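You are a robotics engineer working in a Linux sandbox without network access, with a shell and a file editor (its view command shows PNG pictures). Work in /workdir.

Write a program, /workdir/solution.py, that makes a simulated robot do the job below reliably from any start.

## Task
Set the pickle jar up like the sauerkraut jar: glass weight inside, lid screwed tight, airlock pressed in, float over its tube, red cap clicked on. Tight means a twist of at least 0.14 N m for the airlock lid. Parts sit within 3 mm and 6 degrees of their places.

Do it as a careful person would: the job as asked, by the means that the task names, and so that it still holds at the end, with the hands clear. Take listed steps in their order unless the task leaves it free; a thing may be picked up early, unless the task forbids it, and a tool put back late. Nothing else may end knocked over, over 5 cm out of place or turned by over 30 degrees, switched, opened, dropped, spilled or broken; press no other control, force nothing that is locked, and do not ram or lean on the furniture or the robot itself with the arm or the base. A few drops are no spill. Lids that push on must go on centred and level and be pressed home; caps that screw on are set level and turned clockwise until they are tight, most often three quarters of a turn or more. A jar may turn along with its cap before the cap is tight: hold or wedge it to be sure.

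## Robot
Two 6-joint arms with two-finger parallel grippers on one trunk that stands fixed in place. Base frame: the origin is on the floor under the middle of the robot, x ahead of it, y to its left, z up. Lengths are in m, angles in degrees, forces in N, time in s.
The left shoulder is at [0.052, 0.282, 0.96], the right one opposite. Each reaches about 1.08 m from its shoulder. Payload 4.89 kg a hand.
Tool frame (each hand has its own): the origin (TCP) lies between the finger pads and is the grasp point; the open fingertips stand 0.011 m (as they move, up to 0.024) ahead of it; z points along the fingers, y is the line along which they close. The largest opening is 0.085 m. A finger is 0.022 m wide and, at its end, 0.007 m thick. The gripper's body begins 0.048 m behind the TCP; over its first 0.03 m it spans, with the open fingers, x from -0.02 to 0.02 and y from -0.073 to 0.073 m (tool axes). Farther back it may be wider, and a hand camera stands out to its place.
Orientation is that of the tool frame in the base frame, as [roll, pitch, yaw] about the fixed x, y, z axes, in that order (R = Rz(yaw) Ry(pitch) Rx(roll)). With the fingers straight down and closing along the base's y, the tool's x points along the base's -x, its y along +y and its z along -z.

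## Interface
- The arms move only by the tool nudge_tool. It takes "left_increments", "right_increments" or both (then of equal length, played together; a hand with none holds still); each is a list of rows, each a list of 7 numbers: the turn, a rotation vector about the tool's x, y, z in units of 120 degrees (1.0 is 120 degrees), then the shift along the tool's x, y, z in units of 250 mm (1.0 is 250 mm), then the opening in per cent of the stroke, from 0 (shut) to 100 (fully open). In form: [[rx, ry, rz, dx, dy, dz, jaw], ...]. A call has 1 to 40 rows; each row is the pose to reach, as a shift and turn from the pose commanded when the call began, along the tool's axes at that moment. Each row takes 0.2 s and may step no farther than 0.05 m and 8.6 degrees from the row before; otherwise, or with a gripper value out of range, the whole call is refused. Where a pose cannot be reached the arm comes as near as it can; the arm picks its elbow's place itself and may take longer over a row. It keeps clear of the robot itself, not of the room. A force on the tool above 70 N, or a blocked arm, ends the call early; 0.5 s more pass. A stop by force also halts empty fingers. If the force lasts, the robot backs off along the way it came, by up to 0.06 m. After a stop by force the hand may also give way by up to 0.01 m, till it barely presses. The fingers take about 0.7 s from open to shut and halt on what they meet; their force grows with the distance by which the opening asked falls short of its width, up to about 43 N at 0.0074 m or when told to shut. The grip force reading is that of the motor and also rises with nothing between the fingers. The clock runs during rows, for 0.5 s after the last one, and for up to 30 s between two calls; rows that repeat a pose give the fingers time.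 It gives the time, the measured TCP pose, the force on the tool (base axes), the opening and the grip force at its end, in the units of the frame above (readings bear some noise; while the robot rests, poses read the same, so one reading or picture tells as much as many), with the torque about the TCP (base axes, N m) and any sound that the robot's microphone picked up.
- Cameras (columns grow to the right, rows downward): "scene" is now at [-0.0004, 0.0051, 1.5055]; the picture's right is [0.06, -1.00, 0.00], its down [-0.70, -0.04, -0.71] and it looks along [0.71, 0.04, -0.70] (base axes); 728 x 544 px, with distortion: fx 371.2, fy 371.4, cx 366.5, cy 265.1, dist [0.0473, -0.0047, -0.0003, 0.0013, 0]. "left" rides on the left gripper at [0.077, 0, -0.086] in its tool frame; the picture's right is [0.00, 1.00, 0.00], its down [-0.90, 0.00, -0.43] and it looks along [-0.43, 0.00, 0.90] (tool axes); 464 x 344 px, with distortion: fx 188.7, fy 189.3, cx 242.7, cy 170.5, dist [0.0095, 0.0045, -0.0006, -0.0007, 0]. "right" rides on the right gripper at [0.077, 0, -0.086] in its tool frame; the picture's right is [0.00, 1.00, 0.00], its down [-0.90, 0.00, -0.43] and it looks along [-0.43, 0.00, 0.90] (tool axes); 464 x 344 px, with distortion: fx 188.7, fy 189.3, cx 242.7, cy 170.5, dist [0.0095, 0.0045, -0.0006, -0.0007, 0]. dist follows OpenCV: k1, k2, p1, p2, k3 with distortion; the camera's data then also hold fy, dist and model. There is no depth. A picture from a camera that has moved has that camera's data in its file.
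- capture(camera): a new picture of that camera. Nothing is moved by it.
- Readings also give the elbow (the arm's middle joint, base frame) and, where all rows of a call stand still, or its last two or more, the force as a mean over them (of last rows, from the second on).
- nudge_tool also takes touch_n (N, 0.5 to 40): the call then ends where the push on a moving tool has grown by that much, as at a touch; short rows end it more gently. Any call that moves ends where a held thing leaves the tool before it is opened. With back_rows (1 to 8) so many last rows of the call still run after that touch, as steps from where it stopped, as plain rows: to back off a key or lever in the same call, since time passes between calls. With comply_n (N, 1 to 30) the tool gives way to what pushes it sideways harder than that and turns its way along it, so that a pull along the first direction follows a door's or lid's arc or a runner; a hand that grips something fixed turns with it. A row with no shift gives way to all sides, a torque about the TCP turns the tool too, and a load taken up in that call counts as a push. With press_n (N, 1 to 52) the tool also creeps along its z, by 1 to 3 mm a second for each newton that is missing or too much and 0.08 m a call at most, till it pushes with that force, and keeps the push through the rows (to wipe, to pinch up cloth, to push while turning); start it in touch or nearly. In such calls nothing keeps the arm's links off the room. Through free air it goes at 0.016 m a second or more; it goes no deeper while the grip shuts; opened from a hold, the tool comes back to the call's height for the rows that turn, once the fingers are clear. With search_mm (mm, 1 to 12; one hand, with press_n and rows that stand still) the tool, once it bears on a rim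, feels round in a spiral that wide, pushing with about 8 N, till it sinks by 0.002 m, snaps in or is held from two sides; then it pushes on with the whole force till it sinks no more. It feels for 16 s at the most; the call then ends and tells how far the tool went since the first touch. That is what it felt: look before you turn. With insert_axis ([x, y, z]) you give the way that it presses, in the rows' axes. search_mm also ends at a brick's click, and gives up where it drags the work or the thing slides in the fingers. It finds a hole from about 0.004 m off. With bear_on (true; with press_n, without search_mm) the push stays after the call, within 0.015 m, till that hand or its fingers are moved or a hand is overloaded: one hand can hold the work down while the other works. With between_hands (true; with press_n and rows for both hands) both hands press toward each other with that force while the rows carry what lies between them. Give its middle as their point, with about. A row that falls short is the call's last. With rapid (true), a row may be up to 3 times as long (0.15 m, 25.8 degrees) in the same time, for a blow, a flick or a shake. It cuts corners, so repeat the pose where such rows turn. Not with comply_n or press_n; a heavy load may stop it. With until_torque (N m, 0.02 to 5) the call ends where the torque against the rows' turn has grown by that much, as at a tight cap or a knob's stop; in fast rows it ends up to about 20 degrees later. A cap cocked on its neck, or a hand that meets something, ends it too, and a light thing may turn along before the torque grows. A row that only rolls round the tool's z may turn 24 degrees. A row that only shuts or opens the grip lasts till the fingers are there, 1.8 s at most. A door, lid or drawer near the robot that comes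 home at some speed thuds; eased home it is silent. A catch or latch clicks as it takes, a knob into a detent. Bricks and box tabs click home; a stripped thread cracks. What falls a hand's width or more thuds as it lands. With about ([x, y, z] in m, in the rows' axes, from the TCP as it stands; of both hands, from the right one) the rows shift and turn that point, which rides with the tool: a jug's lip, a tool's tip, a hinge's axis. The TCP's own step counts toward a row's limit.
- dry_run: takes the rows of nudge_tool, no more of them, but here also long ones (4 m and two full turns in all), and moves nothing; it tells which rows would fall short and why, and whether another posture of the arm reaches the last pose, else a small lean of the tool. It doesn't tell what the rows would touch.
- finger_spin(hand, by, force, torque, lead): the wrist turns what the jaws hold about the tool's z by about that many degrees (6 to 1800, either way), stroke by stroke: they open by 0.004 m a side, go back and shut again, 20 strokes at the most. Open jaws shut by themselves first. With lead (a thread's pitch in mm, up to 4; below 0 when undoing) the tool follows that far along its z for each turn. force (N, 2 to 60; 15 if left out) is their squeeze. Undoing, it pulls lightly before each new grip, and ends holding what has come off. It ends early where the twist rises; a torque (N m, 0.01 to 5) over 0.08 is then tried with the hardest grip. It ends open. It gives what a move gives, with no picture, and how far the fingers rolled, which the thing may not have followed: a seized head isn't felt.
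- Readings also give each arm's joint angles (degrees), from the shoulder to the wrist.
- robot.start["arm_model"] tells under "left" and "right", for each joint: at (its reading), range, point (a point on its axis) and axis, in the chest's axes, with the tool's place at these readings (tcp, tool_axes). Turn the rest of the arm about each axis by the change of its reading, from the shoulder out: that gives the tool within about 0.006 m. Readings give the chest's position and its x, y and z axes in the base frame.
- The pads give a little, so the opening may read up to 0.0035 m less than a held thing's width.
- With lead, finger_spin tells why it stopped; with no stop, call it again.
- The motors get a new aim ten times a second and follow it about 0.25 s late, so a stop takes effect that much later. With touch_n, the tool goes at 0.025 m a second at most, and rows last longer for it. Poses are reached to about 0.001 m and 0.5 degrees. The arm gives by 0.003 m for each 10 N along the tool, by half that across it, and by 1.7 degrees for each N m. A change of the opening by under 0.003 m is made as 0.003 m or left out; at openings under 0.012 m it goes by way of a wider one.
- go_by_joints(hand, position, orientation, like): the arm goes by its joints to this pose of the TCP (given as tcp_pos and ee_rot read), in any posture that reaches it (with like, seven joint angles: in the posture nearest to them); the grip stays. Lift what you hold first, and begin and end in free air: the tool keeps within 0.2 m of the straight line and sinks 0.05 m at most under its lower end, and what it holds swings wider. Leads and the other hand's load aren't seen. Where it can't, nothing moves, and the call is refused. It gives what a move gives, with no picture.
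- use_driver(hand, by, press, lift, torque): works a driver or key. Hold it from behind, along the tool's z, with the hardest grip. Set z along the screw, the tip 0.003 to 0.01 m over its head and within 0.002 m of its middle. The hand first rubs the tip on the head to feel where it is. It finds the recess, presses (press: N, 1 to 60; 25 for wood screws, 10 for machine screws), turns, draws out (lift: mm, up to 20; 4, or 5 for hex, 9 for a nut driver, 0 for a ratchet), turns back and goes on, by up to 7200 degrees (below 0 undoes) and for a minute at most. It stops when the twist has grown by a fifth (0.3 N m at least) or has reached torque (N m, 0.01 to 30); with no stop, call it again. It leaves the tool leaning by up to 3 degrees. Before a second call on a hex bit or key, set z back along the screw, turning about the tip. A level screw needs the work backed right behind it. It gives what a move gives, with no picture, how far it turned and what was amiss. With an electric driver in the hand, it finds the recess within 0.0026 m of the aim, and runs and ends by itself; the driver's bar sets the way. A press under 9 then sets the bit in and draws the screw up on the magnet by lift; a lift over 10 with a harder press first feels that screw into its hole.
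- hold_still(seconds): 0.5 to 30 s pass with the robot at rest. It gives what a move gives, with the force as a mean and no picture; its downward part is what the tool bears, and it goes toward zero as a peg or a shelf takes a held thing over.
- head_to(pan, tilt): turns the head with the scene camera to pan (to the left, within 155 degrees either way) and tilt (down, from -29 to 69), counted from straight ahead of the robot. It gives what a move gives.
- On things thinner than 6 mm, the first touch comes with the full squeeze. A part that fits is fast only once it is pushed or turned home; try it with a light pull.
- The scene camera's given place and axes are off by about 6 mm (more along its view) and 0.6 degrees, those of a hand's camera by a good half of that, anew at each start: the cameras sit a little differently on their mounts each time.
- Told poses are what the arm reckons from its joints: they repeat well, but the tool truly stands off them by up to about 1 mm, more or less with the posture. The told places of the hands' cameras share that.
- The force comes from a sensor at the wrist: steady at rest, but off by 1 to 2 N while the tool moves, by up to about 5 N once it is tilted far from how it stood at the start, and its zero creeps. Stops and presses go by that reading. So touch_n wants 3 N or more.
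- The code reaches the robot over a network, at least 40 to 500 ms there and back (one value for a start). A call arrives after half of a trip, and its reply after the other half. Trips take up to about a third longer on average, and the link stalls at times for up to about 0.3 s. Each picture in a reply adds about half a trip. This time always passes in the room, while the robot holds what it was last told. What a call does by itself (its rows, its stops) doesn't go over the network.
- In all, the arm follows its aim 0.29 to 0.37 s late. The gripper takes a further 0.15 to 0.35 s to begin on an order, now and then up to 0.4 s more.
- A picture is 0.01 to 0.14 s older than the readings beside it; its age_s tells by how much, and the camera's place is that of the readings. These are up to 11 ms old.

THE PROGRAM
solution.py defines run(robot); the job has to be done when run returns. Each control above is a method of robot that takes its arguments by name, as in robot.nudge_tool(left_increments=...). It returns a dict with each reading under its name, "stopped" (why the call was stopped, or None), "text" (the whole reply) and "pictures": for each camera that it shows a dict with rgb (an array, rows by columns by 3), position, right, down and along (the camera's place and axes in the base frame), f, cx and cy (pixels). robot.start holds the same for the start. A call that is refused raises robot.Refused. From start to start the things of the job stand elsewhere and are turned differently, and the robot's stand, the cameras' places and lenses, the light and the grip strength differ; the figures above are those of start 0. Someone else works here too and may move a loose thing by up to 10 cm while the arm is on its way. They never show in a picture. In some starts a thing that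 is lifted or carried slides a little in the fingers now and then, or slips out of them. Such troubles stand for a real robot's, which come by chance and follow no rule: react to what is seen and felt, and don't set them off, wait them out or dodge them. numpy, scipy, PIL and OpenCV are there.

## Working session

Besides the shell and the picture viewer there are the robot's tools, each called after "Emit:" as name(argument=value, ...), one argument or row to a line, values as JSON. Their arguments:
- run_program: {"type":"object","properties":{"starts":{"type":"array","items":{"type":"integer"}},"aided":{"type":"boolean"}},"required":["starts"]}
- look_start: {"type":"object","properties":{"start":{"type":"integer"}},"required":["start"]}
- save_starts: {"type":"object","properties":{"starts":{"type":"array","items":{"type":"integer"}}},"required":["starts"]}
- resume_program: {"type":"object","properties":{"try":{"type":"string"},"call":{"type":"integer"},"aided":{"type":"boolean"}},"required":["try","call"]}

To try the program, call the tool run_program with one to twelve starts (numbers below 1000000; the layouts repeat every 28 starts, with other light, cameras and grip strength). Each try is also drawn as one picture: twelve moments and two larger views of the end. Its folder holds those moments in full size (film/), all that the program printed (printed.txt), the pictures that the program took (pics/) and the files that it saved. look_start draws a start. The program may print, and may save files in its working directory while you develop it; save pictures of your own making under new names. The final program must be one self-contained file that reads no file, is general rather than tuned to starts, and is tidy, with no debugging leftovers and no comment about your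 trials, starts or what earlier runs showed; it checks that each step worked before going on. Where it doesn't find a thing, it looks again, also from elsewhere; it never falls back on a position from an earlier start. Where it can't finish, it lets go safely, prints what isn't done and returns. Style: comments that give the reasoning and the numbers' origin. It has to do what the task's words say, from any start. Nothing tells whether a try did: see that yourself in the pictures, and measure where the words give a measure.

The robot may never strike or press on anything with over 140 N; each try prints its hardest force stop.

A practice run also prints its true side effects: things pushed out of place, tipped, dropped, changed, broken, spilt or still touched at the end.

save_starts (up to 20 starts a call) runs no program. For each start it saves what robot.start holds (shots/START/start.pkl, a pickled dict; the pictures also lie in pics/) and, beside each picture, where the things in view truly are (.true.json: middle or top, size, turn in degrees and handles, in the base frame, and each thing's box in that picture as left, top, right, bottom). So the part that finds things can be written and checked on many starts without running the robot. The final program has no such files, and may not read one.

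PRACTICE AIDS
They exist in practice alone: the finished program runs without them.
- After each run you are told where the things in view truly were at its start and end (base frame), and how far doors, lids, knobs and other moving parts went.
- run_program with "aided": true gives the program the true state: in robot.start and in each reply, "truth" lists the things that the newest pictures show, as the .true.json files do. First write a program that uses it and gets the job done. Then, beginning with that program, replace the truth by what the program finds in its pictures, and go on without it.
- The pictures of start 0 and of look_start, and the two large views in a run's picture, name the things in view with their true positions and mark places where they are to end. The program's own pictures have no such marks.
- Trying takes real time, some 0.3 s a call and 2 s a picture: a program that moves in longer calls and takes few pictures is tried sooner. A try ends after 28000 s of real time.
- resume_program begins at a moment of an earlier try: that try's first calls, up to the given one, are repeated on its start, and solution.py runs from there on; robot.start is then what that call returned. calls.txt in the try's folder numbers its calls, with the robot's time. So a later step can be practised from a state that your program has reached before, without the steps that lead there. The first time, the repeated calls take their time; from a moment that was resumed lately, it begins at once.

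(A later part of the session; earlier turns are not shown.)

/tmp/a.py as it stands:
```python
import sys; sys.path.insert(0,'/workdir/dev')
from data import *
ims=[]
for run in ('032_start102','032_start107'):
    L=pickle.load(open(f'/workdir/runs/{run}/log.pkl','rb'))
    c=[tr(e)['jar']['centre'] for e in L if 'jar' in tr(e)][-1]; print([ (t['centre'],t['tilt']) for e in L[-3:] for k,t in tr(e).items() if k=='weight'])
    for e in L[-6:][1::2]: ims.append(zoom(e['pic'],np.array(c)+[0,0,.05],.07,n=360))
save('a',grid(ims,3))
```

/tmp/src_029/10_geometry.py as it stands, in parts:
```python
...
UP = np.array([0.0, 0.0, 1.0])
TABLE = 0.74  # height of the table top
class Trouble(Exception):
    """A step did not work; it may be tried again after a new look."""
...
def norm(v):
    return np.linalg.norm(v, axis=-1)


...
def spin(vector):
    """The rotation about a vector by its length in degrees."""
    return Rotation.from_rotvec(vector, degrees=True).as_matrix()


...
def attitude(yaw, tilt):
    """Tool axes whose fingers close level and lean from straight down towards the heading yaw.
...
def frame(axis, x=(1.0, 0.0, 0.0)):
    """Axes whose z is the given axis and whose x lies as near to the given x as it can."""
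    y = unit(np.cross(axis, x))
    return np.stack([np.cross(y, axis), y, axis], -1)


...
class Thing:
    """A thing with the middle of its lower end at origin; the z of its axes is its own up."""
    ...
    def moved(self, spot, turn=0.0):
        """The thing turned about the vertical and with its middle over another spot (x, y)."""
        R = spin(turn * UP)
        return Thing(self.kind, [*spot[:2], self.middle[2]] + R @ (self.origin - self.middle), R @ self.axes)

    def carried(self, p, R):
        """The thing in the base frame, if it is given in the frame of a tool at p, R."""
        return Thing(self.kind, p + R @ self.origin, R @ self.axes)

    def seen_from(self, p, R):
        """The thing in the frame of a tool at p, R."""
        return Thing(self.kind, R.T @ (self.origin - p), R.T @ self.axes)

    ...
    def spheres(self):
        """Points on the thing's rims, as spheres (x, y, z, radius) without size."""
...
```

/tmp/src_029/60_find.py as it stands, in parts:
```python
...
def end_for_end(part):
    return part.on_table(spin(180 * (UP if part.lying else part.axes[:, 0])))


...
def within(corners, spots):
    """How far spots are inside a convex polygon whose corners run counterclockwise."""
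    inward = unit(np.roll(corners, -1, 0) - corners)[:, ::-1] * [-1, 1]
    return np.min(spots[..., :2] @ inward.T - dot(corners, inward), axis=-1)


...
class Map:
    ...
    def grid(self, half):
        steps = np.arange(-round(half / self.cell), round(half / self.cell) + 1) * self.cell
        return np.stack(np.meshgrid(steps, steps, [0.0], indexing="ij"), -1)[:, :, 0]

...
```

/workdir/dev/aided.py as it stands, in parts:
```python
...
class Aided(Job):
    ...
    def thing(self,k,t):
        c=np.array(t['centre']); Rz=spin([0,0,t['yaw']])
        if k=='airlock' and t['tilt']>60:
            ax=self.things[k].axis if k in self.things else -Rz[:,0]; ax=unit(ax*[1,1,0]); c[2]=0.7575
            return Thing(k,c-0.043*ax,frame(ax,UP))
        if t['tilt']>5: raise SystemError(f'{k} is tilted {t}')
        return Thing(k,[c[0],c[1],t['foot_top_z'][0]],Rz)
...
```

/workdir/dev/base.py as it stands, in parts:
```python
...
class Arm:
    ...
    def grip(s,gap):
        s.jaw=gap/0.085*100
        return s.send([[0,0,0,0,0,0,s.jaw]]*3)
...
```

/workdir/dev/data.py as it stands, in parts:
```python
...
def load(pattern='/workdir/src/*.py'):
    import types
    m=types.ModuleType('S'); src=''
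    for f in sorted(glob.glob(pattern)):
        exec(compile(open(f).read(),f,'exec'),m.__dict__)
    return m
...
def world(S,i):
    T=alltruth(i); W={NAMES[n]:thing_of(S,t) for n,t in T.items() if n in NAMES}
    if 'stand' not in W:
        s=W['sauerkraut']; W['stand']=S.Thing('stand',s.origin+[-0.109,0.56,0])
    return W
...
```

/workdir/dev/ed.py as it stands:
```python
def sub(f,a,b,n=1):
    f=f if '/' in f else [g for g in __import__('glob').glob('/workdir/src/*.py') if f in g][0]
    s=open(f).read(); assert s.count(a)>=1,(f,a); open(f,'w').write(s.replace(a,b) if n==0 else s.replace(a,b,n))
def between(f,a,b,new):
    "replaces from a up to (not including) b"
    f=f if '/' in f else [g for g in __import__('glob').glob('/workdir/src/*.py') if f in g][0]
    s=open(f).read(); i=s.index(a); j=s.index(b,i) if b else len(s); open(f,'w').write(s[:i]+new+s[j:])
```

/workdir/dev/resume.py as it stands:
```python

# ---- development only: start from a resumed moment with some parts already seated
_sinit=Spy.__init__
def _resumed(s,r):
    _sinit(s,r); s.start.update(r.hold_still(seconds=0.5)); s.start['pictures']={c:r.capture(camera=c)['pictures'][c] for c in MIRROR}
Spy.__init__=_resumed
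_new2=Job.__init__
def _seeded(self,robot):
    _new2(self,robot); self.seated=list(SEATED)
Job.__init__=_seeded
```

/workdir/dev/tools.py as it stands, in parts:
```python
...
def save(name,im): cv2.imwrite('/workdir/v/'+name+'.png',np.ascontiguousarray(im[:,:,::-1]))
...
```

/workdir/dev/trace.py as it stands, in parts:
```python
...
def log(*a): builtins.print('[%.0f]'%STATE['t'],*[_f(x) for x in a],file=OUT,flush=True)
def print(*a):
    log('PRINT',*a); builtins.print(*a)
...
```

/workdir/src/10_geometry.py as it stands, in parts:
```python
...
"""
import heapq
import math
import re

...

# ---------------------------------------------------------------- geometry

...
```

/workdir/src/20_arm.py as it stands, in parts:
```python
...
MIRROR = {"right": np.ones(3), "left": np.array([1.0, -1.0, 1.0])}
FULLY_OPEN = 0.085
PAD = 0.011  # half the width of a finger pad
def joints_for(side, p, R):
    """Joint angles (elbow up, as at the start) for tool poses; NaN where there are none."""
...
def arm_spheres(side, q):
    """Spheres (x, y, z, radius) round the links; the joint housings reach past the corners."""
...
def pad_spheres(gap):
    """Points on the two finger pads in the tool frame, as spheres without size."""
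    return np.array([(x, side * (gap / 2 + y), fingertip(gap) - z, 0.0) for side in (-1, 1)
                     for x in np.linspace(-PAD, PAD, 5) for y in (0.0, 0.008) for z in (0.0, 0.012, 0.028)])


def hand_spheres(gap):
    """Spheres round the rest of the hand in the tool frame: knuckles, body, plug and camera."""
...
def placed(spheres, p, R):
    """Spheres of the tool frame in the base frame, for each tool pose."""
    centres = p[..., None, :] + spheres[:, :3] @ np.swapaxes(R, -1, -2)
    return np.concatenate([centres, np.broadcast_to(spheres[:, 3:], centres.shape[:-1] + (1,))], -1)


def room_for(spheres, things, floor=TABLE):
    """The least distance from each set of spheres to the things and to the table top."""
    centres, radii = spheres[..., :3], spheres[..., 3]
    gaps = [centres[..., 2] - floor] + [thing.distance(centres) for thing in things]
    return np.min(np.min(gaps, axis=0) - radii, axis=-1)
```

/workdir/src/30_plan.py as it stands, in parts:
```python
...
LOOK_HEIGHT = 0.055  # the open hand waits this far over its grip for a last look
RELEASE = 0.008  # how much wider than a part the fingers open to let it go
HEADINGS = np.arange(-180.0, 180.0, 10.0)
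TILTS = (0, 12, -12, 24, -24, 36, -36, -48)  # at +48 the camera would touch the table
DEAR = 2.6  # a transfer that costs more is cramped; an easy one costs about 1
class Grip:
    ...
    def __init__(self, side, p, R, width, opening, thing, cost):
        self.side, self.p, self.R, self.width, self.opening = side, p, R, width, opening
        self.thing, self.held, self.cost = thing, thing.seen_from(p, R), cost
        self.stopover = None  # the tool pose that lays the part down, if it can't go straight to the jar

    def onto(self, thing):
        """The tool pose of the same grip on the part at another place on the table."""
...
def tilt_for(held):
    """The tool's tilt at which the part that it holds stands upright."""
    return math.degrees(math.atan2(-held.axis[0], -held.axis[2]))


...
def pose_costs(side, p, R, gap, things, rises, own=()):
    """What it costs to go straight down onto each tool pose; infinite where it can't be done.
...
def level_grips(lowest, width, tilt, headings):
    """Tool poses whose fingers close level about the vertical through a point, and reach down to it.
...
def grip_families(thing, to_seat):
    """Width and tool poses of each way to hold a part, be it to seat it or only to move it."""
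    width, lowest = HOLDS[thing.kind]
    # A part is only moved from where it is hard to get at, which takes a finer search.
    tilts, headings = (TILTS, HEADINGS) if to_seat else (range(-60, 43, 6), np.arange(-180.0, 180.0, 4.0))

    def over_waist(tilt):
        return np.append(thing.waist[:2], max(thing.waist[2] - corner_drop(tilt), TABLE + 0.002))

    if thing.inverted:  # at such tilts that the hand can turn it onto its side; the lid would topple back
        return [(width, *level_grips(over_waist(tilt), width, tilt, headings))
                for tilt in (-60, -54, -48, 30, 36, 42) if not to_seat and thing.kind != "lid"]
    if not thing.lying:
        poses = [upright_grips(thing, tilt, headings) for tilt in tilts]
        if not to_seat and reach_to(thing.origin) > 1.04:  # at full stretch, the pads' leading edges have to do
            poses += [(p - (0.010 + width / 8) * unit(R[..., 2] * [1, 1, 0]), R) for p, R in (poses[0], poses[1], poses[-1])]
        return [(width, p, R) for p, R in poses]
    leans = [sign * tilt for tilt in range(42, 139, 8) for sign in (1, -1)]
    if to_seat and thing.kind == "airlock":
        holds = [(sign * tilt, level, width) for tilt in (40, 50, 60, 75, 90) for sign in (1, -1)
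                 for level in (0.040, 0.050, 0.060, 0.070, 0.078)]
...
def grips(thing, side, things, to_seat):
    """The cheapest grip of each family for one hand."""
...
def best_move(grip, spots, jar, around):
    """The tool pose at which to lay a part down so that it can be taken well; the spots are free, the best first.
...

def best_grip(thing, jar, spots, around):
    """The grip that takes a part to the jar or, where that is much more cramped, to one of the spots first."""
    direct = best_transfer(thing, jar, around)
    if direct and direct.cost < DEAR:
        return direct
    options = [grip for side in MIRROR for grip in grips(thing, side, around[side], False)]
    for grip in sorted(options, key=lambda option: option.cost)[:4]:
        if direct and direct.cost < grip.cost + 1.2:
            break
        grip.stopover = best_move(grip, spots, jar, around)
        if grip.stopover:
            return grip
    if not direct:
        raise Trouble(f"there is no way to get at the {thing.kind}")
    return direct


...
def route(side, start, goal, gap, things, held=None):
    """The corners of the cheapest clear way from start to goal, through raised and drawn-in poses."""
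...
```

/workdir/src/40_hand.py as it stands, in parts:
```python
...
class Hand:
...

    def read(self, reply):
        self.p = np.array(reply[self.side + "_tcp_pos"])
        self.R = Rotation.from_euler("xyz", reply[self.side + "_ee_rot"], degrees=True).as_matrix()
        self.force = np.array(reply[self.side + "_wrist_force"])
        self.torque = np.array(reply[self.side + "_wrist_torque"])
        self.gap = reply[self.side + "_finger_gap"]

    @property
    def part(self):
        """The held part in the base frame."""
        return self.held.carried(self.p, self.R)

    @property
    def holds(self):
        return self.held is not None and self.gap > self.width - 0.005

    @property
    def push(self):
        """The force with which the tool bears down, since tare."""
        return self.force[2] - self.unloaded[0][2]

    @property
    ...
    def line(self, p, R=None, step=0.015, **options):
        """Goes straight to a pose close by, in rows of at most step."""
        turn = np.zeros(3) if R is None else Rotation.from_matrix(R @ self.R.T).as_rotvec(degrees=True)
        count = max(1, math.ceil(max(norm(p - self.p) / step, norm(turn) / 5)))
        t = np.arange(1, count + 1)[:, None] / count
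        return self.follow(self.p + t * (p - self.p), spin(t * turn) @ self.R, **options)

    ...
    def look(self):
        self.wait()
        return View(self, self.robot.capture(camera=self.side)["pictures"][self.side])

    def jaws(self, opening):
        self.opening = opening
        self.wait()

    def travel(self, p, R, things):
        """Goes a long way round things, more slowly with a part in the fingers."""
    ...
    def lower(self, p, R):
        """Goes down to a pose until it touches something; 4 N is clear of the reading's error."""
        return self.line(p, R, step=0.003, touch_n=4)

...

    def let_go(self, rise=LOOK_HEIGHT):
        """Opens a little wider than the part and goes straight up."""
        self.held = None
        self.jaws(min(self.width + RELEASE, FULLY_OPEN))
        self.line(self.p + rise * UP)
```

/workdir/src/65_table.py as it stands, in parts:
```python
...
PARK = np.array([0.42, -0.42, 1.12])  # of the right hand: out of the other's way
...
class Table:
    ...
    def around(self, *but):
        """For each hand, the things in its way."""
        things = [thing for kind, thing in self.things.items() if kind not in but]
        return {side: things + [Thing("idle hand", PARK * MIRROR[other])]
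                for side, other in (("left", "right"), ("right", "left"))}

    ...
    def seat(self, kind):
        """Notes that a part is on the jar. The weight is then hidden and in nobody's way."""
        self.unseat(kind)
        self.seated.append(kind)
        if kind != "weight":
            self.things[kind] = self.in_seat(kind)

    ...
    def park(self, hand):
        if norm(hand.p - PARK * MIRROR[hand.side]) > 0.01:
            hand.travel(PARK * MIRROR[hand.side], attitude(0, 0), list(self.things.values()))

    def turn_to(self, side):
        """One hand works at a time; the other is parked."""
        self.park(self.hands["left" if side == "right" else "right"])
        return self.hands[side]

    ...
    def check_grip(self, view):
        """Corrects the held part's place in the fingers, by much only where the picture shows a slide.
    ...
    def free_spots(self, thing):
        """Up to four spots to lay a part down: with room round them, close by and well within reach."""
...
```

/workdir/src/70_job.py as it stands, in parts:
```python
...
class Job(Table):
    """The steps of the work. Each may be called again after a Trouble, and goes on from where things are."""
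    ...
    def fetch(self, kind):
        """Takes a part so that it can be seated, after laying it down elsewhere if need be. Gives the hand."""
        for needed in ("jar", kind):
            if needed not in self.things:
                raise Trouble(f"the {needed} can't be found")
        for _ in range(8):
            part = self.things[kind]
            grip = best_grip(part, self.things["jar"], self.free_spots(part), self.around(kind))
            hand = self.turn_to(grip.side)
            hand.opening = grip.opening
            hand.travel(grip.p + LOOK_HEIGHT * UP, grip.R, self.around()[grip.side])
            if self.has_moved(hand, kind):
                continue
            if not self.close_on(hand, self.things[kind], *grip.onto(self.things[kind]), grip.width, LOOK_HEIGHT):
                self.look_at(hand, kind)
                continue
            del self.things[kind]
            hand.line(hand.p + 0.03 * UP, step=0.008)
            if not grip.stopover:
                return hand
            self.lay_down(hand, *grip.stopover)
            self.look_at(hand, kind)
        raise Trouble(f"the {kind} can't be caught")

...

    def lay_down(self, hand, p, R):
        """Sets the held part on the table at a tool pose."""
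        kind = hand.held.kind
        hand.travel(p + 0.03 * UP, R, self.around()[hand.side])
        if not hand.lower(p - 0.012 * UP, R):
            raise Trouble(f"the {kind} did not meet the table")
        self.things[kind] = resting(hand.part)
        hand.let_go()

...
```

```bash
cd /workdir && cp -r src /tmp/src_038 && python3 - <<'EOF'
import sys; sys.path.insert(0,'dev')
from ed import *
sub('arm','''FULLY_OPEN = 0.085''','''OTHER = {"right": "left", "left": "right"}
FULLY_OPEN = 0.085''')
sub('plan','''        self.stopover = None  # the tool pose that lays the part down, if it can't go straight to the jar
''','''        self.stopover = None  # the tool pose that lays the part down, if it can't go straight to the jar
        self.handover = None  # how it passes to the other hand before that, if it does
''')
sub('plan','''    if thing.inverted:  # at such tilts that the hand can turn it onto its side; the lid would topple back
        return [(width, *level_grips(over_waist(tilt), width, tilt, headings))
                for tilt in (-60, -54, -48, 30, 36, 42) if not to_seat and thing.kind != "lid"]
''','''    if thing.inverted:  # all but the lid at such tilts that the hand can turn them onto their side
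        return [(width, *level_grips(over_waist(tilt), width, tilt, headings))
                for tilt in (TILTS if thing.kind == "lid" else (-60, -54, -48, 30, 36, 42)) if not to_seat]
''')
sub('plan','''def best_grip(thing, jar, spots, around):''','''def best_handover(grip, spots, around):
    """How an upturned lid, which would topple back from its side, passes to the other hand; or None.

    The hands face each other over a spot, each from its own side and with crossed fingers. Gives
    the other hand's grip as it sets the lid down there, and the two hands' poses as they meet.
    """
    side = OTHER[grip.side]
    headings = MIRROR[grip.side][1] * np.arange(30.0, 151.0, 10.0)
    R = np.concatenate([attitude(headings, tilt) @ spin(roll * UP) for tilt in (50, 70, 90, 110) for roll in range(0, 360, 45)])
    for spot in spots:
        for taking in sorted(grips(Thing("lid", [*spot[:2], TABLE]), side, around[side], True), key=lambda option: option.cost):
            lid, options = R @ frame(grip.held.axis), []
            for height, cross in itertools.product((0.14, 0.22, 0.30), (90, -90)):
                origin, facing = taking.thing.origin + height * UP, lid @ spin(cross * UP) @ frame(taking.held.axis).T
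                costs = 2 * height
                for each, axes, way in ((grip, R, -lid[..., 2]), (taking, facing, lid[..., 2])):
                    for back in (0.0, LOOK_HEIGHT):
                        p = origin - axes @ each.held.origin + back * way
                        costs = costs + pose_costs(each.side, p, axes, FULLY_OPEN, around[each.side][:-1], (0,))
                best = np.argmin(costs)
                options.append((costs[best], origin - R[best] @ grip.held.origin, R[best], facing[best]))
            cost, *poses = min(options, key=lambda option: option[0])
            if cost < 2 * DEAR:
                return taking, *poses
    return None


def best_grip(thing, jar, spots, around):''')
sub('plan','''        grip.stopover = best_move(grip, spots, jar, around)
        if grip.stopover:
            return grip
''','''        if thing.kind == "lid" and thing.inverted:
            grip.handover = best_handover(grip, spots, around)
        else:
            grip.stopover = best_move(grip, spots, jar, around)
        if grip.stopover or grip.handover:
            return grip
''')
sub('plan','''  # how it passes to the other hand before that, if it does''','''  # or how it passes to the other hand, which lays it down''')
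sub('geometry','''import heapq
''','''import heapq
import itertools
''')
sub('hand','''    @property
    def holds(self):''','''    @property
    def bulk(self):
        """The hand as a thing in the other one's way."""
        return Thing("idle hand", self.p, self.R * [1, -1, -1])

    @property
    def holds(self):''')
sub('hand','''    def let_go(self, rise=LOOK_HEIGHT):
        """Opens a little wider than the part and goes straight up."""''','''    def let_go(self, rise=LOOK_HEIGHT, way=UP):
        """Opens a little wider than the part and draws straight back."""''')
sub('hand','''self.line(self.p + rise * UP)''','''self.line(self.p + rise * way)''')
sub('table','''        return {side: things + [Thing("idle hand", PARK * MIRROR[other])]
                for side, other in (("left", "right"), ("right", "left"))}''','''        return {side: things + [Thing("idle hand", PARK * MIRROR[OTHER[side]])] for side in MIRROR}''')
sub('table','''list(self.things.values()))''','''[*self.things.values(), self.hands[OTHER[hand.side]].bulk])''')
sub('table','''self.hands["left" if side == "right" else "right"]''','''self.hands[OTHER[side]]''')
sub('job','''            if not grip.stopover:
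                return hand
            self.lay_down(hand, *grip.stopover)
''','''            if grip.handover:
                hand = self.hand_over(hand, *grip.handover)
            elif grip.stopover:
                self.lay_down(hand, *grip.stopover)
            else:
                return hand
''')
sub('job','''    def lay_down(self, hand, p, R):''','''    def hand_over(self, giver, taking, p, R, facing):
        """Passes the lid to the other hand, which sets it down the right way up. Gives that hand."""
        taker = self.hands[taking.side]
        giver.travel(p, R, self.around()[giver.side])
        self.check_grip(giver.look())
        lid, taker.opening = giver.part, FULLY_OPEN
        p = lid.origin - facing @ taking.held.origin
        taker.travel(p + LOOK_HEIGHT * lid.axis, facing, [*self.things.values(), giver.bulk])
        if not taker.lower(p, facing):
            taker.jaws(0)
        if abs(taker.gap - giver.width) > 0.003:
            taker.jaws(FULLY_OPEN)
            taker.line(p + LOOK_HEIGHT * lid.axis)
            self.park(taker)
            raise Trouble("the other hand does not catch the lid")
        taker.held, taker.width, taker.source = lid.seen_from(taker.p, taker.R), taker.gap, (taking.p, taking.R)
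        giver.let_go(way=-lid.axis)
        self.park(giver)
        self.lay_down(taker, *taker.source)
        return taker

    def lay_down(self, hand, p, R):''')
EOF
cat > dev/t_handover.py <<'EOF'
import sys,time; sys.path.insert(0,'/workdir/dev')
from data import *
from multiprocessing import Pool
S=load()
def one(i):
    W=world(S,i); rng=np.random.default_rng(i); out=[]; J=S.Job.__new__(S.Job); k='lid'
    sk=W['sauerkraut'].origin; A=W['stand'].axes
    J.corners=J.sure_corners=np.array([(sk+A@[x,y,0])[:2] for x,y in ((-.41,-.12),(.35,-.12),(.35,1),(-.41,1))])
    J.things={q:t for q,t in W.items() if q not in('weight','lid')}; J.seated=[]; J.seat('weight'); n=0
    while n<3:
        spot=W[k].middle+rng.random()*(W['jar'].origin-W[k].middle)+np.r_[rng.normal(size=2)*0.06,0]
        th=S.end_for_end(W[k].moved(spot))
        if S.room_for(th.spheres(),J.things.values(),-9)<0.001 or S.within(J.corners,spot)<0.03: continue
        n+=1; J.things[k]=th; t0=time.process_time(); info=''
        try:
            g=S.best_grip(th,J.things['jar'],J.free_spots(th),J.around(k)); t1=time.process_time()-t0; del J.things[k]
            taking,p,R,facing=g.handover; r='ok'; T=list(J.things.values()); bulk=lambda p,R: S.Thing('idle hand',p,R*[1,-1,-1])
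            lid=g.held.carried(p,R); pt=lid.origin-facing@taking.held.origin; H=S.LOOK_HEIGHT; park=lambda s:(S.PARK*S.MIRROR[s],S.attitude(0,0))
            a,b=S.arm_spheres(g.side,S.joints_for(g.side,p,R)),S.arm_spheres(taking.side,S.joints_for(taking.side,pt,facing))
            a=np.r_[a,S.placed(S.hand_spheres(.074),p,R),S.placed(S.pad_spheres(.074),p,R)]; b=np.r_[b,S.placed(S.hand_spheres(.085),pt,facing),S.placed(S.pad_spheres(.085),pt,facing)]
            gap=(S.norm(a[:,None,:3]-b[:,:3])-a[:,None,3]-b[:,3]).min()
            info='%s h %.2f tilts %.0f %.0f gap %.3f cpu %.1f'%(g.side,lid.origin[2]-.74,np.degrees(np.arccos(-g.R[2,2])),S.tilt_for(taking.held),gap,t1)
            r='r1'; S.route(g.side,(g.p+.03*S.UP,g.R),(p,R),.074,J.around()[g.side],g.held)
            r='r2'; S.route(taking.side,park(taking.side),(pt+H*lid.axis,facing),.085,T+[bulk(p,R)])
            r='r3'; S.route(g.side,(p-H*lid.axis,R),park(g.side),.082,T+[bulk(pt,facing)])
            r='r4'; S.route(taking.side,(pt,facing),(taking.p+.03*S.UP,taking.R),.074,J.around()[taking.side],taking.held); r='ok'
        except S.Trouble as e:
            if not info: r='NONE'; info=str(th.origin.round(2))+str(e)+' %.1f'%(time.process_time()-t0)
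            J.things.pop(k,None)
        out.append((i,r,info))
    return out
if __name__=='__main__':
    R=sum(Pool(2).map(one,range(28)),[])
    for j,x in enumerate(R):
        if x[1]!='ok' or j%6==0: print(*x)
    print({r:sum(x[1]==r for x in R) for r in set(x[1] for x in R)})
EOF
time python3 dev/t_handover.py
```

```text
0 ok left h 0.30 tilts 0 12 gap 0.040 cpu 1.3
2 ok left h 0.30 tilts 0 24 gap 0.038 cpu 1.0
3 r3 left h 0.30 tilts 24 24 gap 0.037 cpu 1.4
4 r3 left h 0.30 tilts 24 24 gap 0.037 cpu 1.0
5 r3 left h 0.30 tilts 0 24 gap 0.038 cpu 0.6
6 ok left h 0.30 tilts 0 24 gap 0.038 cpu 0.7
6 r3 left h 0.30 tilts 0 36 gap 0.036 cpu 0.5
7 r3 left h 0.30 tilts 24 24 gap 0.037 cpu 0.7
8 ok right h 0.30 tilts 12 -0 gap 0.039 cpu 1.4
9 r3 left h 0.30 tilts 12 24 gap 0.038 cpu 0.6
9 r3 left h 0.22 tilts 0 12 gap 0.040 cpu 1.0
10 ok left h 0.22 tilts 0 36 gap 0.036 cpu 0.6
10 r3 left h 0.30 tilts 24 36 gap 0.035 cpu 0.4
10 r3 left h 0.30 tilts 24 36 gap 0.035 cpu 0.6
12 ok left h 0.30 tilts 0 24 gap 0.038 cpu 1.0
14 ok left h 0.30 tilts 24 24 gap 0.037 cpu 0.7
14 r3 left h 0.30 tilts 36 24 gap 0.037 cpu 0.6
14 NONE [1.   0.08 0.77]there is no way to get at the lid 0.1
16 ok left h 0.30 tilts 24 12 gap 0.038 cpu 0.7
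16 r3 left h 0.30 tilts 0 36 gap 0.036 cpu 1.4
16 r3 left h 0.30 tilts 0 36 gap 0.036 cpu 1.6
18 ok left h 0.30 tilts 0 24 gap 0.038 cpu 0.7
19 r3 left h 0.30 tilts 0 36 gap 0.036 cpu 1.0
19 r2 left h 0.22 tilts 24 -0 gap 0.038 cpu 1.3
20 ok left h 0.30 tilts 24 12 gap 0.038 cpu 0.9
22 r3 left h 0.30 tilts 0 36 gap 0.036 cpu 0.6
22 r3 left h 0.30 tilts 24 36 gap 0.035 cpu 0.4
23 r3 left h 0.22 tilts 12 24 gap 0.038 cpu 1.1
24 r3 left h 0.30 tilts 0 36 gap 0.036 cpu 2.0
24 r3 left h 0.30 tilts 12 24 gap 0.038 cpu 1.6
26 r3 left h 0.30 tilts 0 24 gap 0.038 cpu 0.9
26 r3 left h 0.30 tilts 36 24 gap 0.037 cpu 0.6
27 r3 left h 0.30 tilts 24 24 gap 0.037 cpu 0.5
{'NONE': 1, 'r2': 1, 'ok': 61, 'r3': 21}
real	1m18.335s
user	2m18.535s
sys	0m4.396s
```

```bash
cd /workdir && python3 - <<'EOF'
import sys; sys.path.insert(0,'dev')
from ed import *
sub('plan','''RELEASE = 0.008''','''STAND_OFF = 0.12  # before and after a handover, a hand is this far back and clear of the other
RELEASE = 0.008''')
sub('plan','for back in (0.0, LOOK_HEIGHT):','for back in (0.0, STAND_OFF):')
sub('plan','costs = 2 * height','costs = 4 * height')
sub('plan','if cost < 2 * DEAR:','if cost < 3 * DEAR:')
sub('job','LOOK_HEIGHT * lid.axis','STAND_OFF * lid.axis',0)
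sub('job','giver.let_go(way=-lid.axis)','giver.let_go(STAND_OFF, -lid.axis)')
sub('dev/t_handover.py','H=S.LOOK_HEIGHT','H=S.STAND_OFF')
EOF
time python3 dev/t_handover.py; grep -n " 13[0-9]\.\| 14[0-2]\." runs/038_start117/calls.txt
```

```text
0 ok left h 0.22 tilts 0 12 gap 0.040 cpu 1.3
2 ok left h 0.30 tilts 0 24 gap 0.038 cpu 0.7
4 ok left h 0.22 tilts 24 24 gap 0.037 cpu 1.5
6 ok left h 0.14 tilts 0 24 gap 0.038 cpu 0.7
8 ok right h 0.30 tilts 12 -0 gap 0.039 cpu 1.0
10 ok left h 0.22 tilts 0 36 gap 0.036 cpu 0.7
12 ok left h 0.30 tilts 0 24 gap 0.038 cpu 0.9
14 ok left h 0.30 tilts 24 24 gap 0.037 cpu 0.6
14 NONE [1.   0.08 0.77]there is no way to get at the lid 0.1
16 ok left h 0.30 tilts 24 12 gap 0.038 cpu 0.7
18 ok left h 0.22 tilts 0 24 gap 0.038 cpu 0.6
20 ok left h 0.30 tilts 24 12 gap 0.038 cpu 0.8
22 ok left h 0.22 tilts 0 36 gap 0.036 cpu 0.5
24 ok left h 0.30 tilts 0 36 gap 0.036 cpu 1.4
26 ok left h 0.14 tilts 0 24 gap 0.038 cpu 0.8
{'ok': 83, 'NONE': 1}
68:68 130.0 s nudge_tool
69:69 132.6 s nudge_tool
70:70 134.1 s nudge_tool
71:71 136.5 s nudge_tool
72:72 138.6 s nudge_tool
73:73 140.2 s hold_still
real	1m13.367s
user	2m5.420s
sys	0m4.249s
```

```bash
cd /workdir && (cat src/*.py dev/trace.py dev/resume.py; echo "SEATED=['weight']") > solution.py
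```

```text
(no output)
```

Emit:
resume_program(
  try="038_start117",
  call=73,
  aided=true,
)

```text
start 117: the program ran to its end; ended at 667 s after 288 calls; force stops 0; side effects: none; picture: runs/039_start117/film.png
truly, at the start (base frame, m): pickle jar middle [0.78, 0.018, 0.803], turned 100.0 degrees; glass weight middle [0.879, 0.182, 0.754], turned 98.0 degrees; airlock float middle [0.739, 0.099, 0.763], turned 2.0 degrees; airlock lid middle [0.753, 0.313, 0.757], turned 73.0 degrees; airlock middle [0.982, -0.057, 0.757], turned 61.0 degrees; airlock cap middle [0.733, -0.094, 0.746], turned 49.0 degrees; drying block middle [0.89, -0.05, 0.754], turned -90.0 degrees
truly, at the end (base frame, m): pickle jar middle [0.785, 0.019, 0.803], turned 80.0 degrees; glass weight middle [0.785, 0.019, 0.848], turned 68.0 degrees; airlock float middle [0.785, 0.019, 0.913], turned 15.0 degrees; airlock lid middle [0.785, 0.019, 0.869], turned -74.0 degrees; airlock middle [0.785, 0.019, 0.911], turned -165.0 degrees; airlock cap middle [0.785, 0.019, 0.951], turned 55.0 degrees
The pickle jar is set up.
```

```bash
cd /workdir && sed -n '/SURVEY/,/turn/p' runs/039_start117/out.txt | cut -c1-150; ls runs/039_start117/film; python3 - <<'EOF'
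import sys; sys.path.insert(0,'/workdir/dev')
from data import *
L=pickle.load(open('runs/039_start117/log.pkl','rb'))
ims=[e['pic']['rgb'] for e in L[6:12]]; print([e['tag'] for e in L[6:12]])
save('one',grid(ims,3))
EOF
```

```text
[188] SURVEY True sauerkraut 0.3 jar 0.6 lid 0.8 cap 0.6 float 0.4 block 0.4 airlock 1.1
[210] look lid (0.4982 0.8009)
[210]   ERR lid (0.6 -0.2) 
[222] gripped lid left tilt 180 w 0.074
[238] grip lid 0.6585 0.6799 (0.001979 -1.655e-05 -0.00374)
[288] LAID
[290] look lid (0.7198 0.7146)
[290]   ERR lid (0 0) 
[306] look lid (0.5636 0.7335)
[306]   ERR lid (0.2 -0.1) 
[318] gripped lid left tilt -0 w 0.074
[328] grip lid 0.7131 0.7086 (-0.0001944 5.041e-05 -0.001024)
[328] look jar (0.4185 0.5403)
[328]   ERR jar (0 -0.2) 
[328]   HELD lid (0.7 -0.7 0.1) tilt 0 0.5644 
[340] probe lid (0 0 0) 0.1178
[344] look jar (0.4428 0.7114)
[344]   ERR jar+ (0.2 -0.6) 
[363] look jar (0.3769 0.7241)
[363]   ERR jar+ (0.9 -0.1) 
[375] gripped lid right tilt 0 w 0.074
[378] turn 60 0.05413 12 0.1161 (-0.4423 -0.5116) (-5 -2.6) (-7.392e-17 4.753e-18)
00_0s.png
01_24s.png
02_71s.png
03_96s.png
04_121s.png
05_154s.png
06_217s.png
07_279s.png
08_351s.png
09_435s.png
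10_567s.png
11_667s.png
['210 at lid', '238', '290 at lid', '306 at lid', '328 at jar', '344 at jar']
```

View /workdir/v/one.png

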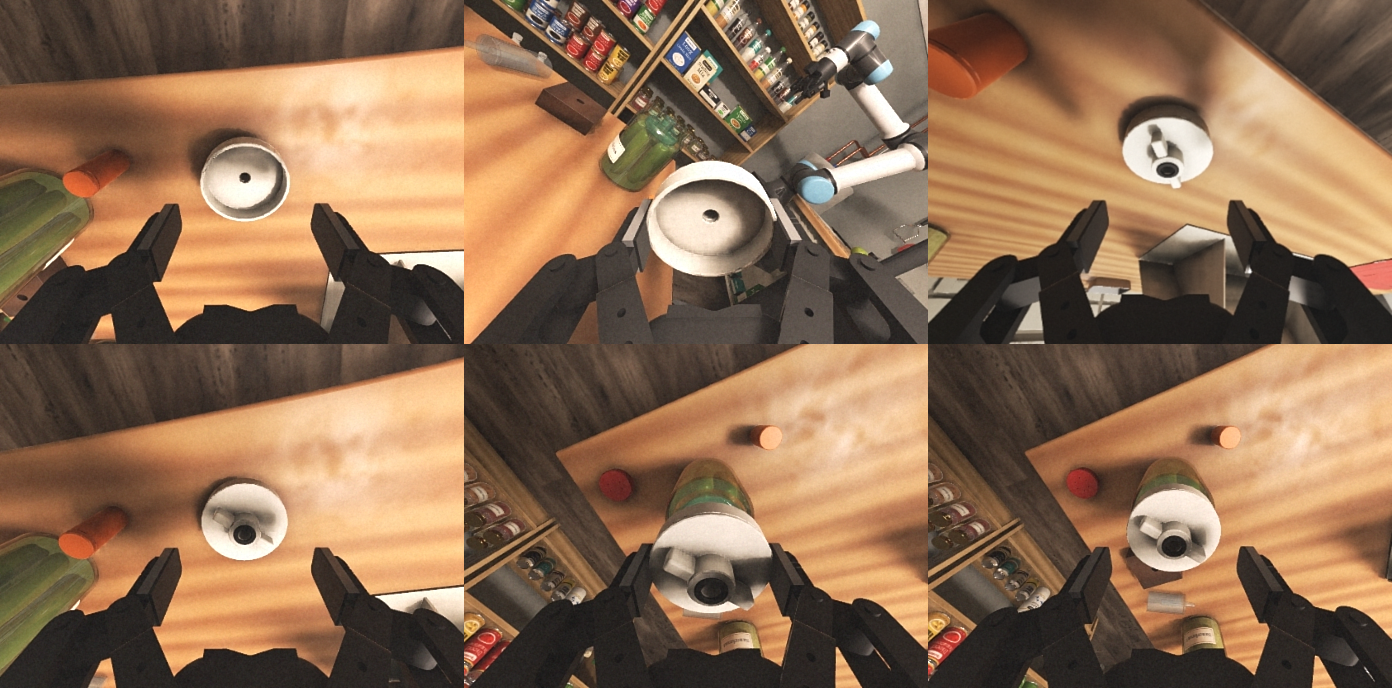

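View /workdir/runs/039_start117/film.png

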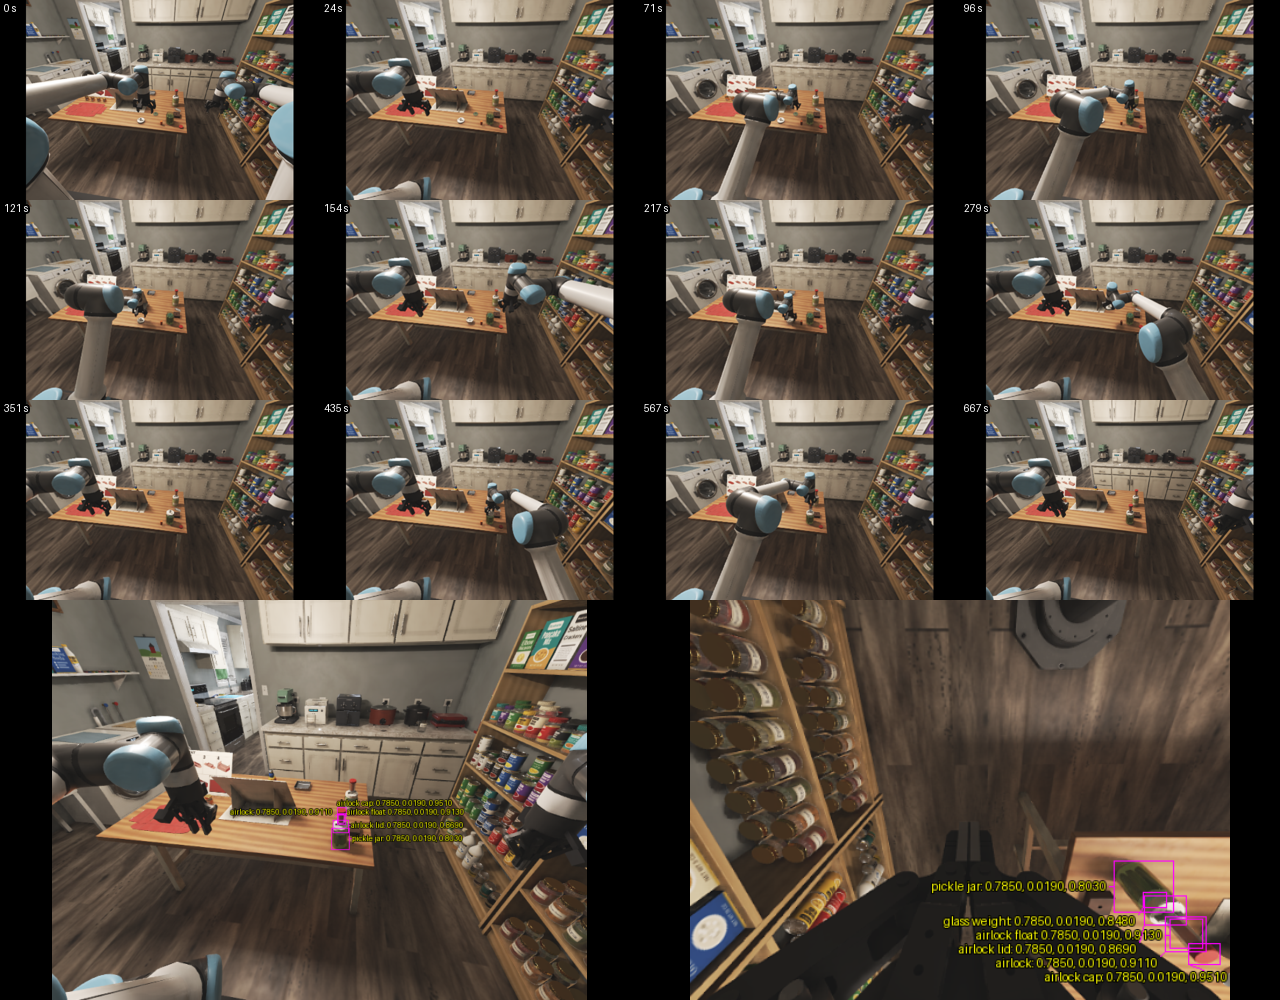

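```bash
cd /workdir && grep -h "MOVED" runs/0[23][0-9]_*/out.txt | awk '{print $3, ($4>0.03?"far":"near")}' | sort | uniq -c; grep "MOVED jar" runs/0[23][0-9]_*/out.txt | head -20; for d in runs/0[23][25689]_*; do grep -H "left the tool" $d/out.txt | grep -v DROPPED | sed 's/EVENT//; s/: the held.*//; s/runs.//; s/.out.txt//' ; done | head -60
```

```text
      1 [ far
      2 [ near
      1 [-0.0022 near
      1 [-0.0024 near
      1 [-0.0025 near
      1 [-0.057 far
      1 [0.054 near
      1 airlock far
      4 cap far
      1 cap near
      5 float far
     15 float near
      4 jar near
      5 lid far
      7 lid near
     14 weight far
runs/026_start67/out.txt:[243]   MOVED jar 0.01705
runs/027_start71/out.txt:[241]   MOVED jar 0.008641
runs/027_start74/out.txt:[251]   MOVED jar 0.008045
runs/029_start95/out.txt:[226]   MOVED jar 0.01034
025_start56:[80]  stopped in row 6 (left hand)
025_start56:[452]  heard: thud ; stopped in row 8 (right hand)
026_start61:[430]  stopped in row 3 (left hand)
026_start61:[430] PRINT Setting the airlock: stopped in row 3 (left hand)
026_start61:[601]  stopped in row 3 (left hand)
026_start61:[601] PRINT Setting the airlock: stopped in row 3 (left hand)
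026_start61:[703]  stopped in row 3 (left hand)
026_start61:[703] PRINT Setting the airlock: stopped in row 3 (left hand)
026_start63:[90]  stopped in row 10 (left hand)
026_start67:[470]  stopped in row 3 (left hand)
026_start67:[470] PRINT Setting the airlock: stopped in row 3 (left hand)
026_start67:[659]  stopped in row 3 (left hand)
026_start67:[659] PRINT Setting the airlock: stopped in row 3 (left hand)
026_start67:[759]  stopped in row 3 (left hand)
026_start67:[759] PRINT Setting the airlock: stopped in row 3 (left hand)
029_start88:[352]  stopped in row 3 (left hand)
032_start105:[111]  stopped in row 3 (left hand)
032_start105:[216]  stopped in row 4 (left hand)
032_start105:[926]  heard: thud ; stopped in row 32 (left hand)
032_start108:[80]  stopped in row 4 (left hand)
032_start108:[176]  stopped in row 4 (left hand)
032_start108:[693]  stopped in row 7 (left hand)
032_start108:[979]  stopped in row 12 (left hand)
036_start112:[369]  stopped in row 13 (right hand)
036_start115:[136]  stopped in row 6 (left hand)
036_start115:[235]  stopped in row 5 (left hand)
038_start117:[139]  heard: thud ; stopped in row 8 (left hand)grep: runs/022_start28/out.txt: No such file or directory
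grep: runs/022_start29/out.txt: No such file or directory
grep: runs/022_start30/out.txt: No such file or directory
grep: runs/022_start31/out.txt: No such file or directory
grep: runs/022_start32/out.txt: No such file or directory
grep: runs/022_start33/out.txt: No such file or directory
grep: runs/022_start34/out.txt: No such file or directory
grep: runs/022_start35/out.txt: No such file or directory
grep: runs/022_start36/out.txt: No such file or directory
grep: runs/022_start37/out.txt: No such file or directory
grep: runs/022_start38/out.txt: No such file or directory
grep: runs/022_start39/out.txt: No such file or directory
```

```bash
cd /workdir && (cat src/*.py dev/trace.py dev/faults.py; echo "FAULTS=dict(lid=1.0)") > solution.py
```

```text
(no output)
```

Emit:
run_program(
  starts=[124,125,126,127,128,129,130,131],
  aided=true,
)

```text
start 124: the program ran to its end; ended at 1232 s after 453 calls; force stops 0; side effects: pickle lid on the floor; picture: runs/040_start124/film.png
truly, at the start (base frame, m): pickle jar middle [0.857, 0.072, 0.803], turned -29.0 degrees; glass weight middle [0.829, 0.216, 0.754], turned -145.0 degrees; airlock float middle [0.699, 0.082, 0.763], turned -85.0 degrees; airlock lid middle [0.729, 0.208, 0.757], turned -76.0 degrees; airlock middle [0.658, -0.03, 0.757], turned -174.0 degrees; airlock cap middle [0.943, -0.109, 0.746], turned -139.0 degrees; drying block middle [0.84, -0.05, 0.754], turned -90.0 degrees
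truly, at the end (base frame, m): pickle jar middle [0.857, 0.072, 0.803], turned -29.0 degrees; glass weight middle [0.856, 0.072, 0.848], turned -118.0 degrees; airlock float middle [0.699, 0.082, 0.763], turned -85.0 degrees; airlock lid middle [0.496, 0.365, 0.017], turned 152.0 degrees; airlock middle [0.658, -0.03, 0.757], turned -174.0 degrees; airlock cap middle [0.943, -0.109, 0.746], turned -139.0 degrees
Setting the lid: the lid left the fingers.
Setting the lid: the lid can't be found.
Setting the lid: the lid can't be found.
Setting the lid: the lid can't be found.
Setting the lid: the lid can't be found.
Setting the lid: the lid can't be found.
Setting the lid: the lid can't be found.
Setting the lid: the lid can't be found.
Not done: lid screwed tight, airlock pressed in, float over its tube, red cap clicked on.

start 125: the program ran to its end; ended at 729 s after 364 calls; force stops 0; side effects: none; picture: runs/040_start125/film.png
truly, at the start (base frame, m): pickle jar middle [0.774, 0.133, 0.803], turned 162.0 degrees; glass weight middle [0.652, 0.188, 0.754], turned 78.0 degrees; airlock float middle [0.704, 0.032, 0.763], turned 28.0 degrees; airlock lid middle [0.622, -0.062, 0.757], turned 142.0 degrees; airlock middle [0.872, -0.044, 0.757], turned -16.0 degrees; airlock cap middle [0.775, -0.009, 0.746], turned -123.0 degrees; chew tower leaflet middle [0.881, 0.43, 0.873], turned 90.0 degrees; drying block middle [0.839, -0.101, 0.754], turned -90.0 degrees
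truly, at the end (base frame, m): pickle jar middle [0.776, 0.132, 0.803], turned 158.0 degrees; glass weight middle [0.776, 0.132, 0.848], turned 73.0 degrees; airlock float middle [0.777, 0.132, 0.913], turned 24.0 degrees; airlock lid middle [0.776, 0.132, 0.869], turned 65.0 degrees; airlock middle [0.776, 0.132, 0.911], turned -139.0 degrees; airlock cap middle [0.776, 0.132, 0.951], turned -141.0 degrees
Setting the lid: the lid left the fingers.
The pickle jar is set up.

start 126: the program ran to its end; ended at 2017 s after 768 calls; force stops 0; side effects: pickle float on the floor; picture: runs/040_start126/film.png
truly, at the start (base frame, m): pickle jar middle [0.882, 0.063, 0.803], turned -174.0 degrees; glass weight middle [0.643, 0.033, 0.754], turned -48.0 degrees; airlock float middle [0.747, 0.066, 0.763], turned 156.0 degrees; airlock lid middle [0.796, 0.232, 0.757], turned 141.0 degrees; airlock middle [0.837, -0.116, 0.757], turned -164.0 degrees; airlock cap middle [0.881, -0.038, 0.746], turned 46.0 degrees
truly, at the end (base frame, m): pickle jar middle [0.883, 0.065, 0.803], turned -177.0 degrees; glass weight middle [0.884, 0.065, 0.848], turned -41.0 degrees; airlock float middle [0.445, 0.346, 0.011], turned 50.0 degrees; airlock lid middle [0.883, 0.065, 0.869], turned -76.0 degrees; airlock middle [0.883, 0.065, 0.911], turned -145.0 degrees; airlock cap middle [0.881, -0.038, 0.746], turned 46.0 degrees
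Setting the lid: the lid left the fingers.
Setting the lid: the other hand does not catch the lid.
Setting the lid: the other hand does not catch the lid.
Setting the float: the float left the fingers.
Setting the float: the float can't be found.
Setting the float: the float can't be found.
Setting the float: the float can't be found.
Setting the float: the float can't be found.
Setting the float: the float can't be found.
Setting the float: the float can't be found.
Setting the float: the float can't be found.
Not done: float over its tube, red cap clicked on.

start 127: the program ran to its end; ended at 1181 s after 456 calls; force stops 0; side effects: pickle lid on the floor; picture: runs/040_start127/film.png
truly, at the start (base frame, m): pickle jar middle [0.7, 0.135, 0.803], turned 175.0 degrees; glass weight middle [0.728, 0.029, 0.754], turned 112.0 degrees; airlock float middle [0.625, -0.034, 0.763], turned 38.0 degrees; airlock lid middle [0.578, 0.191, 0.757], turned 23.0 degrees; airlock middle [0.752, -0.081, 0.757], turned -8.0 degrees; airlock cap middle [0.605, -0.137, 0.746], turned 40.0 degrees; drying block middle [0.725, -0.134, 0.754], turned -105.0 degrees
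truly, at the end (base frame, m): 
Setting the lid: the lid left the fingers.
Setting the lid: the lid can't be found.
Setting the lid: the lid can't be found.
Setting the lid: the lid can't be found.
Setting the lid: the lid can't be found.
Setting the lid: the lid can't be found.
Setting the lid: the lid can't be found.
Setting the lid: the lid can't be found.
Not done: lid screwed tight, airlock pressed in, float over its tube, red cap clicked on.

start 128: the program ran to its end; ended at 787 s after 382 calls; force stops 0; side effects: none; picture: runs/040_start128/film.png
truly, at the start (base frame, m): pickle jar middle [0.918, 0.162, 0.803], turned -22.0 degrees; glass weight middle [0.911, 0.293, 0.754], turned -20.0 degrees; airlock float middle [0.79, 0.112, 0.763], turned 170.0 degrees; airlock lid middle [0.665, 0.128, 0.757], turned -13.0 degrees; airlock middle [0.68, -0.072, 0.757], turned -143.0 degrees; airlock cap middle [0.775, 0.257, 0.746], turned -111.0 degrees
truly, at the end (base frame, m): pickle jar middle [0.917, 0.161, 0.803], turned -56.0 degrees; glass weight middle [0.918, 0.161, 0.848], turned -54.0 degrees; airlock float middle [0.917, 0.161, 0.913], turned -72.0 degrees; airlock lid middle [0.917, 0.161, 0.869], turned -105.0 degrees; airlock middle [0.917, 0.161, 0.911], turned -149.0 degrees; airlock cap middle [0.917, 0.161, 0.951], turned -118.0 degrees
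Setting the lid: the lid left the fingers.
The pickle jar is set up.

start 129: the program ran to its end; ended at 756 s after 383 calls; force stops 0; side effects: none; picture: runs/040_start129/film.png
truly, at the start (base frame, m): pickle jar middle [0.676, 0.331, 0.803], turned 57.0 degrees; glass weight middle [0.898, 0.18, 0.754], turned 159.0 degrees; airlock float middle [0.916, 0.099, 0.763], turned 151.0 degrees; airlock lid middle [0.653, -0.066, 0.757], turned 19.0 degrees; airlock middle [0.824, 0.012, 0.757], turned 6.0 degrees; airlock cap middle [0.694, 0.103, 0.746], turned 103.0 degrees; chew tower leaflet middle [0.881, 0.53, 0.873], turned 90.0 degrees; drying block middle [0.79, -0.05, 0.754], turned -90.0 degrees
truly, at the end (base frame, m): pickle jar middle [0.676, 0.33, 0.803], turned 53.0 degrees; glass weight middle [0.674, 0.331, 0.848], turned -102.0 degrees; airlock float middle [0.675, 0.33, 0.913], turned 127.0 degrees; airlock lid middle [0.676, 0.33, 0.869], turned -93.0 degrees; airlock middle [0.676, 0.33, 0.911], turned -149.0 degrees; airlock cap middle [0.676, 0.33, 0.951], turned 142.0 degrees
Setting the lid: the lid left the fingers.
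The pickle jar is set up.

start 130: the program ran to its end; ended at 724 s after 340 calls; force stops 0; side effects: none; picture: runs/040_start130/film.png
truly, at the start (base frame, m): pickle jar middle [0.896, 0.295, 0.803], turned 23.0 degrees; glass weight middle [0.953, 0.152, 0.754], turned 92.0 degrees; airlock float middle [0.759, 0.098, 0.763], turned 164.0 degrees; airlock lid middle [0.759, 0.196, 0.757], turned 60.0 degrees; airlock middle [0.81, 0.335, 0.757], turned 158.0 degrees; airlock cap middle [0.813, 0.105, 0.746], turned -167.0 degrees; drying block middle [0.89, 0.05, 0.754], turned -90.0 degrees
truly, at the end (base frame, m): pickle jar middle [0.896, 0.297, 0.803], turned -7.0 degrees; glass weight middle [0.896, 0.297, 0.848], turned 72.0 degrees; airlock float middle [0.896, 0.298, 0.913], turned 169.0 degrees; airlock lid middle [0.896, 0.297, 0.869], turned -100.0 degrees; airlock middle [0.896, 0.297, 0.911], turned 171.0 degrees; airlock cap middle [0.896, 0.297, 0.951], turned -157.0 degrees
Setting the lid: the lid left the fingers.
The pickle jar is set up.

start 131: the program ran to its end; ended at 642 s after 335 calls; force stops 0; side effects: none; picture: runs/040_start131/film.png
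truly, at the start (base frame, m): pickle jar middle [0.698, 0.123, 0.803], turned -109.0 degrees; glass weight middle [0.777, 0.241, 0.754], turned -161.0 degrees; airlock float middle [0.814, 0.136, 0.763], turned 107.0 degrees; airlock lid middle [0.667, 0.345, 0.757], turned 165.0 degrees; airlock middle [0.794, -0.044, 0.757], turned 9.0 degrees; airlock cap middle [0.683, 0.243, 0.746], turned -34.0 degrees
truly, at the end (base frame, m): pickle jar middle [0.702, 0.12, 0.803], turned -139.0 degrees; glass weight middle [0.703, 0.12, 0.848], turned 150.0 degrees; airlock float middle [0.702, 0.121, 0.913], turned 136.0 degrees; airlock lid middle [0.702, 0.12, 0.869], turned -24.0 degrees; airlock middle [0.702, 0.12, 0.911], turned -156.0 degrees; airlock cap middle [0.702, 0.12, 0.951], turned -4.0 degrees
Setting the lid: the lid left the fingers.
Setting the lid: the lid left the fingers.
The pickle jar is set up.
```

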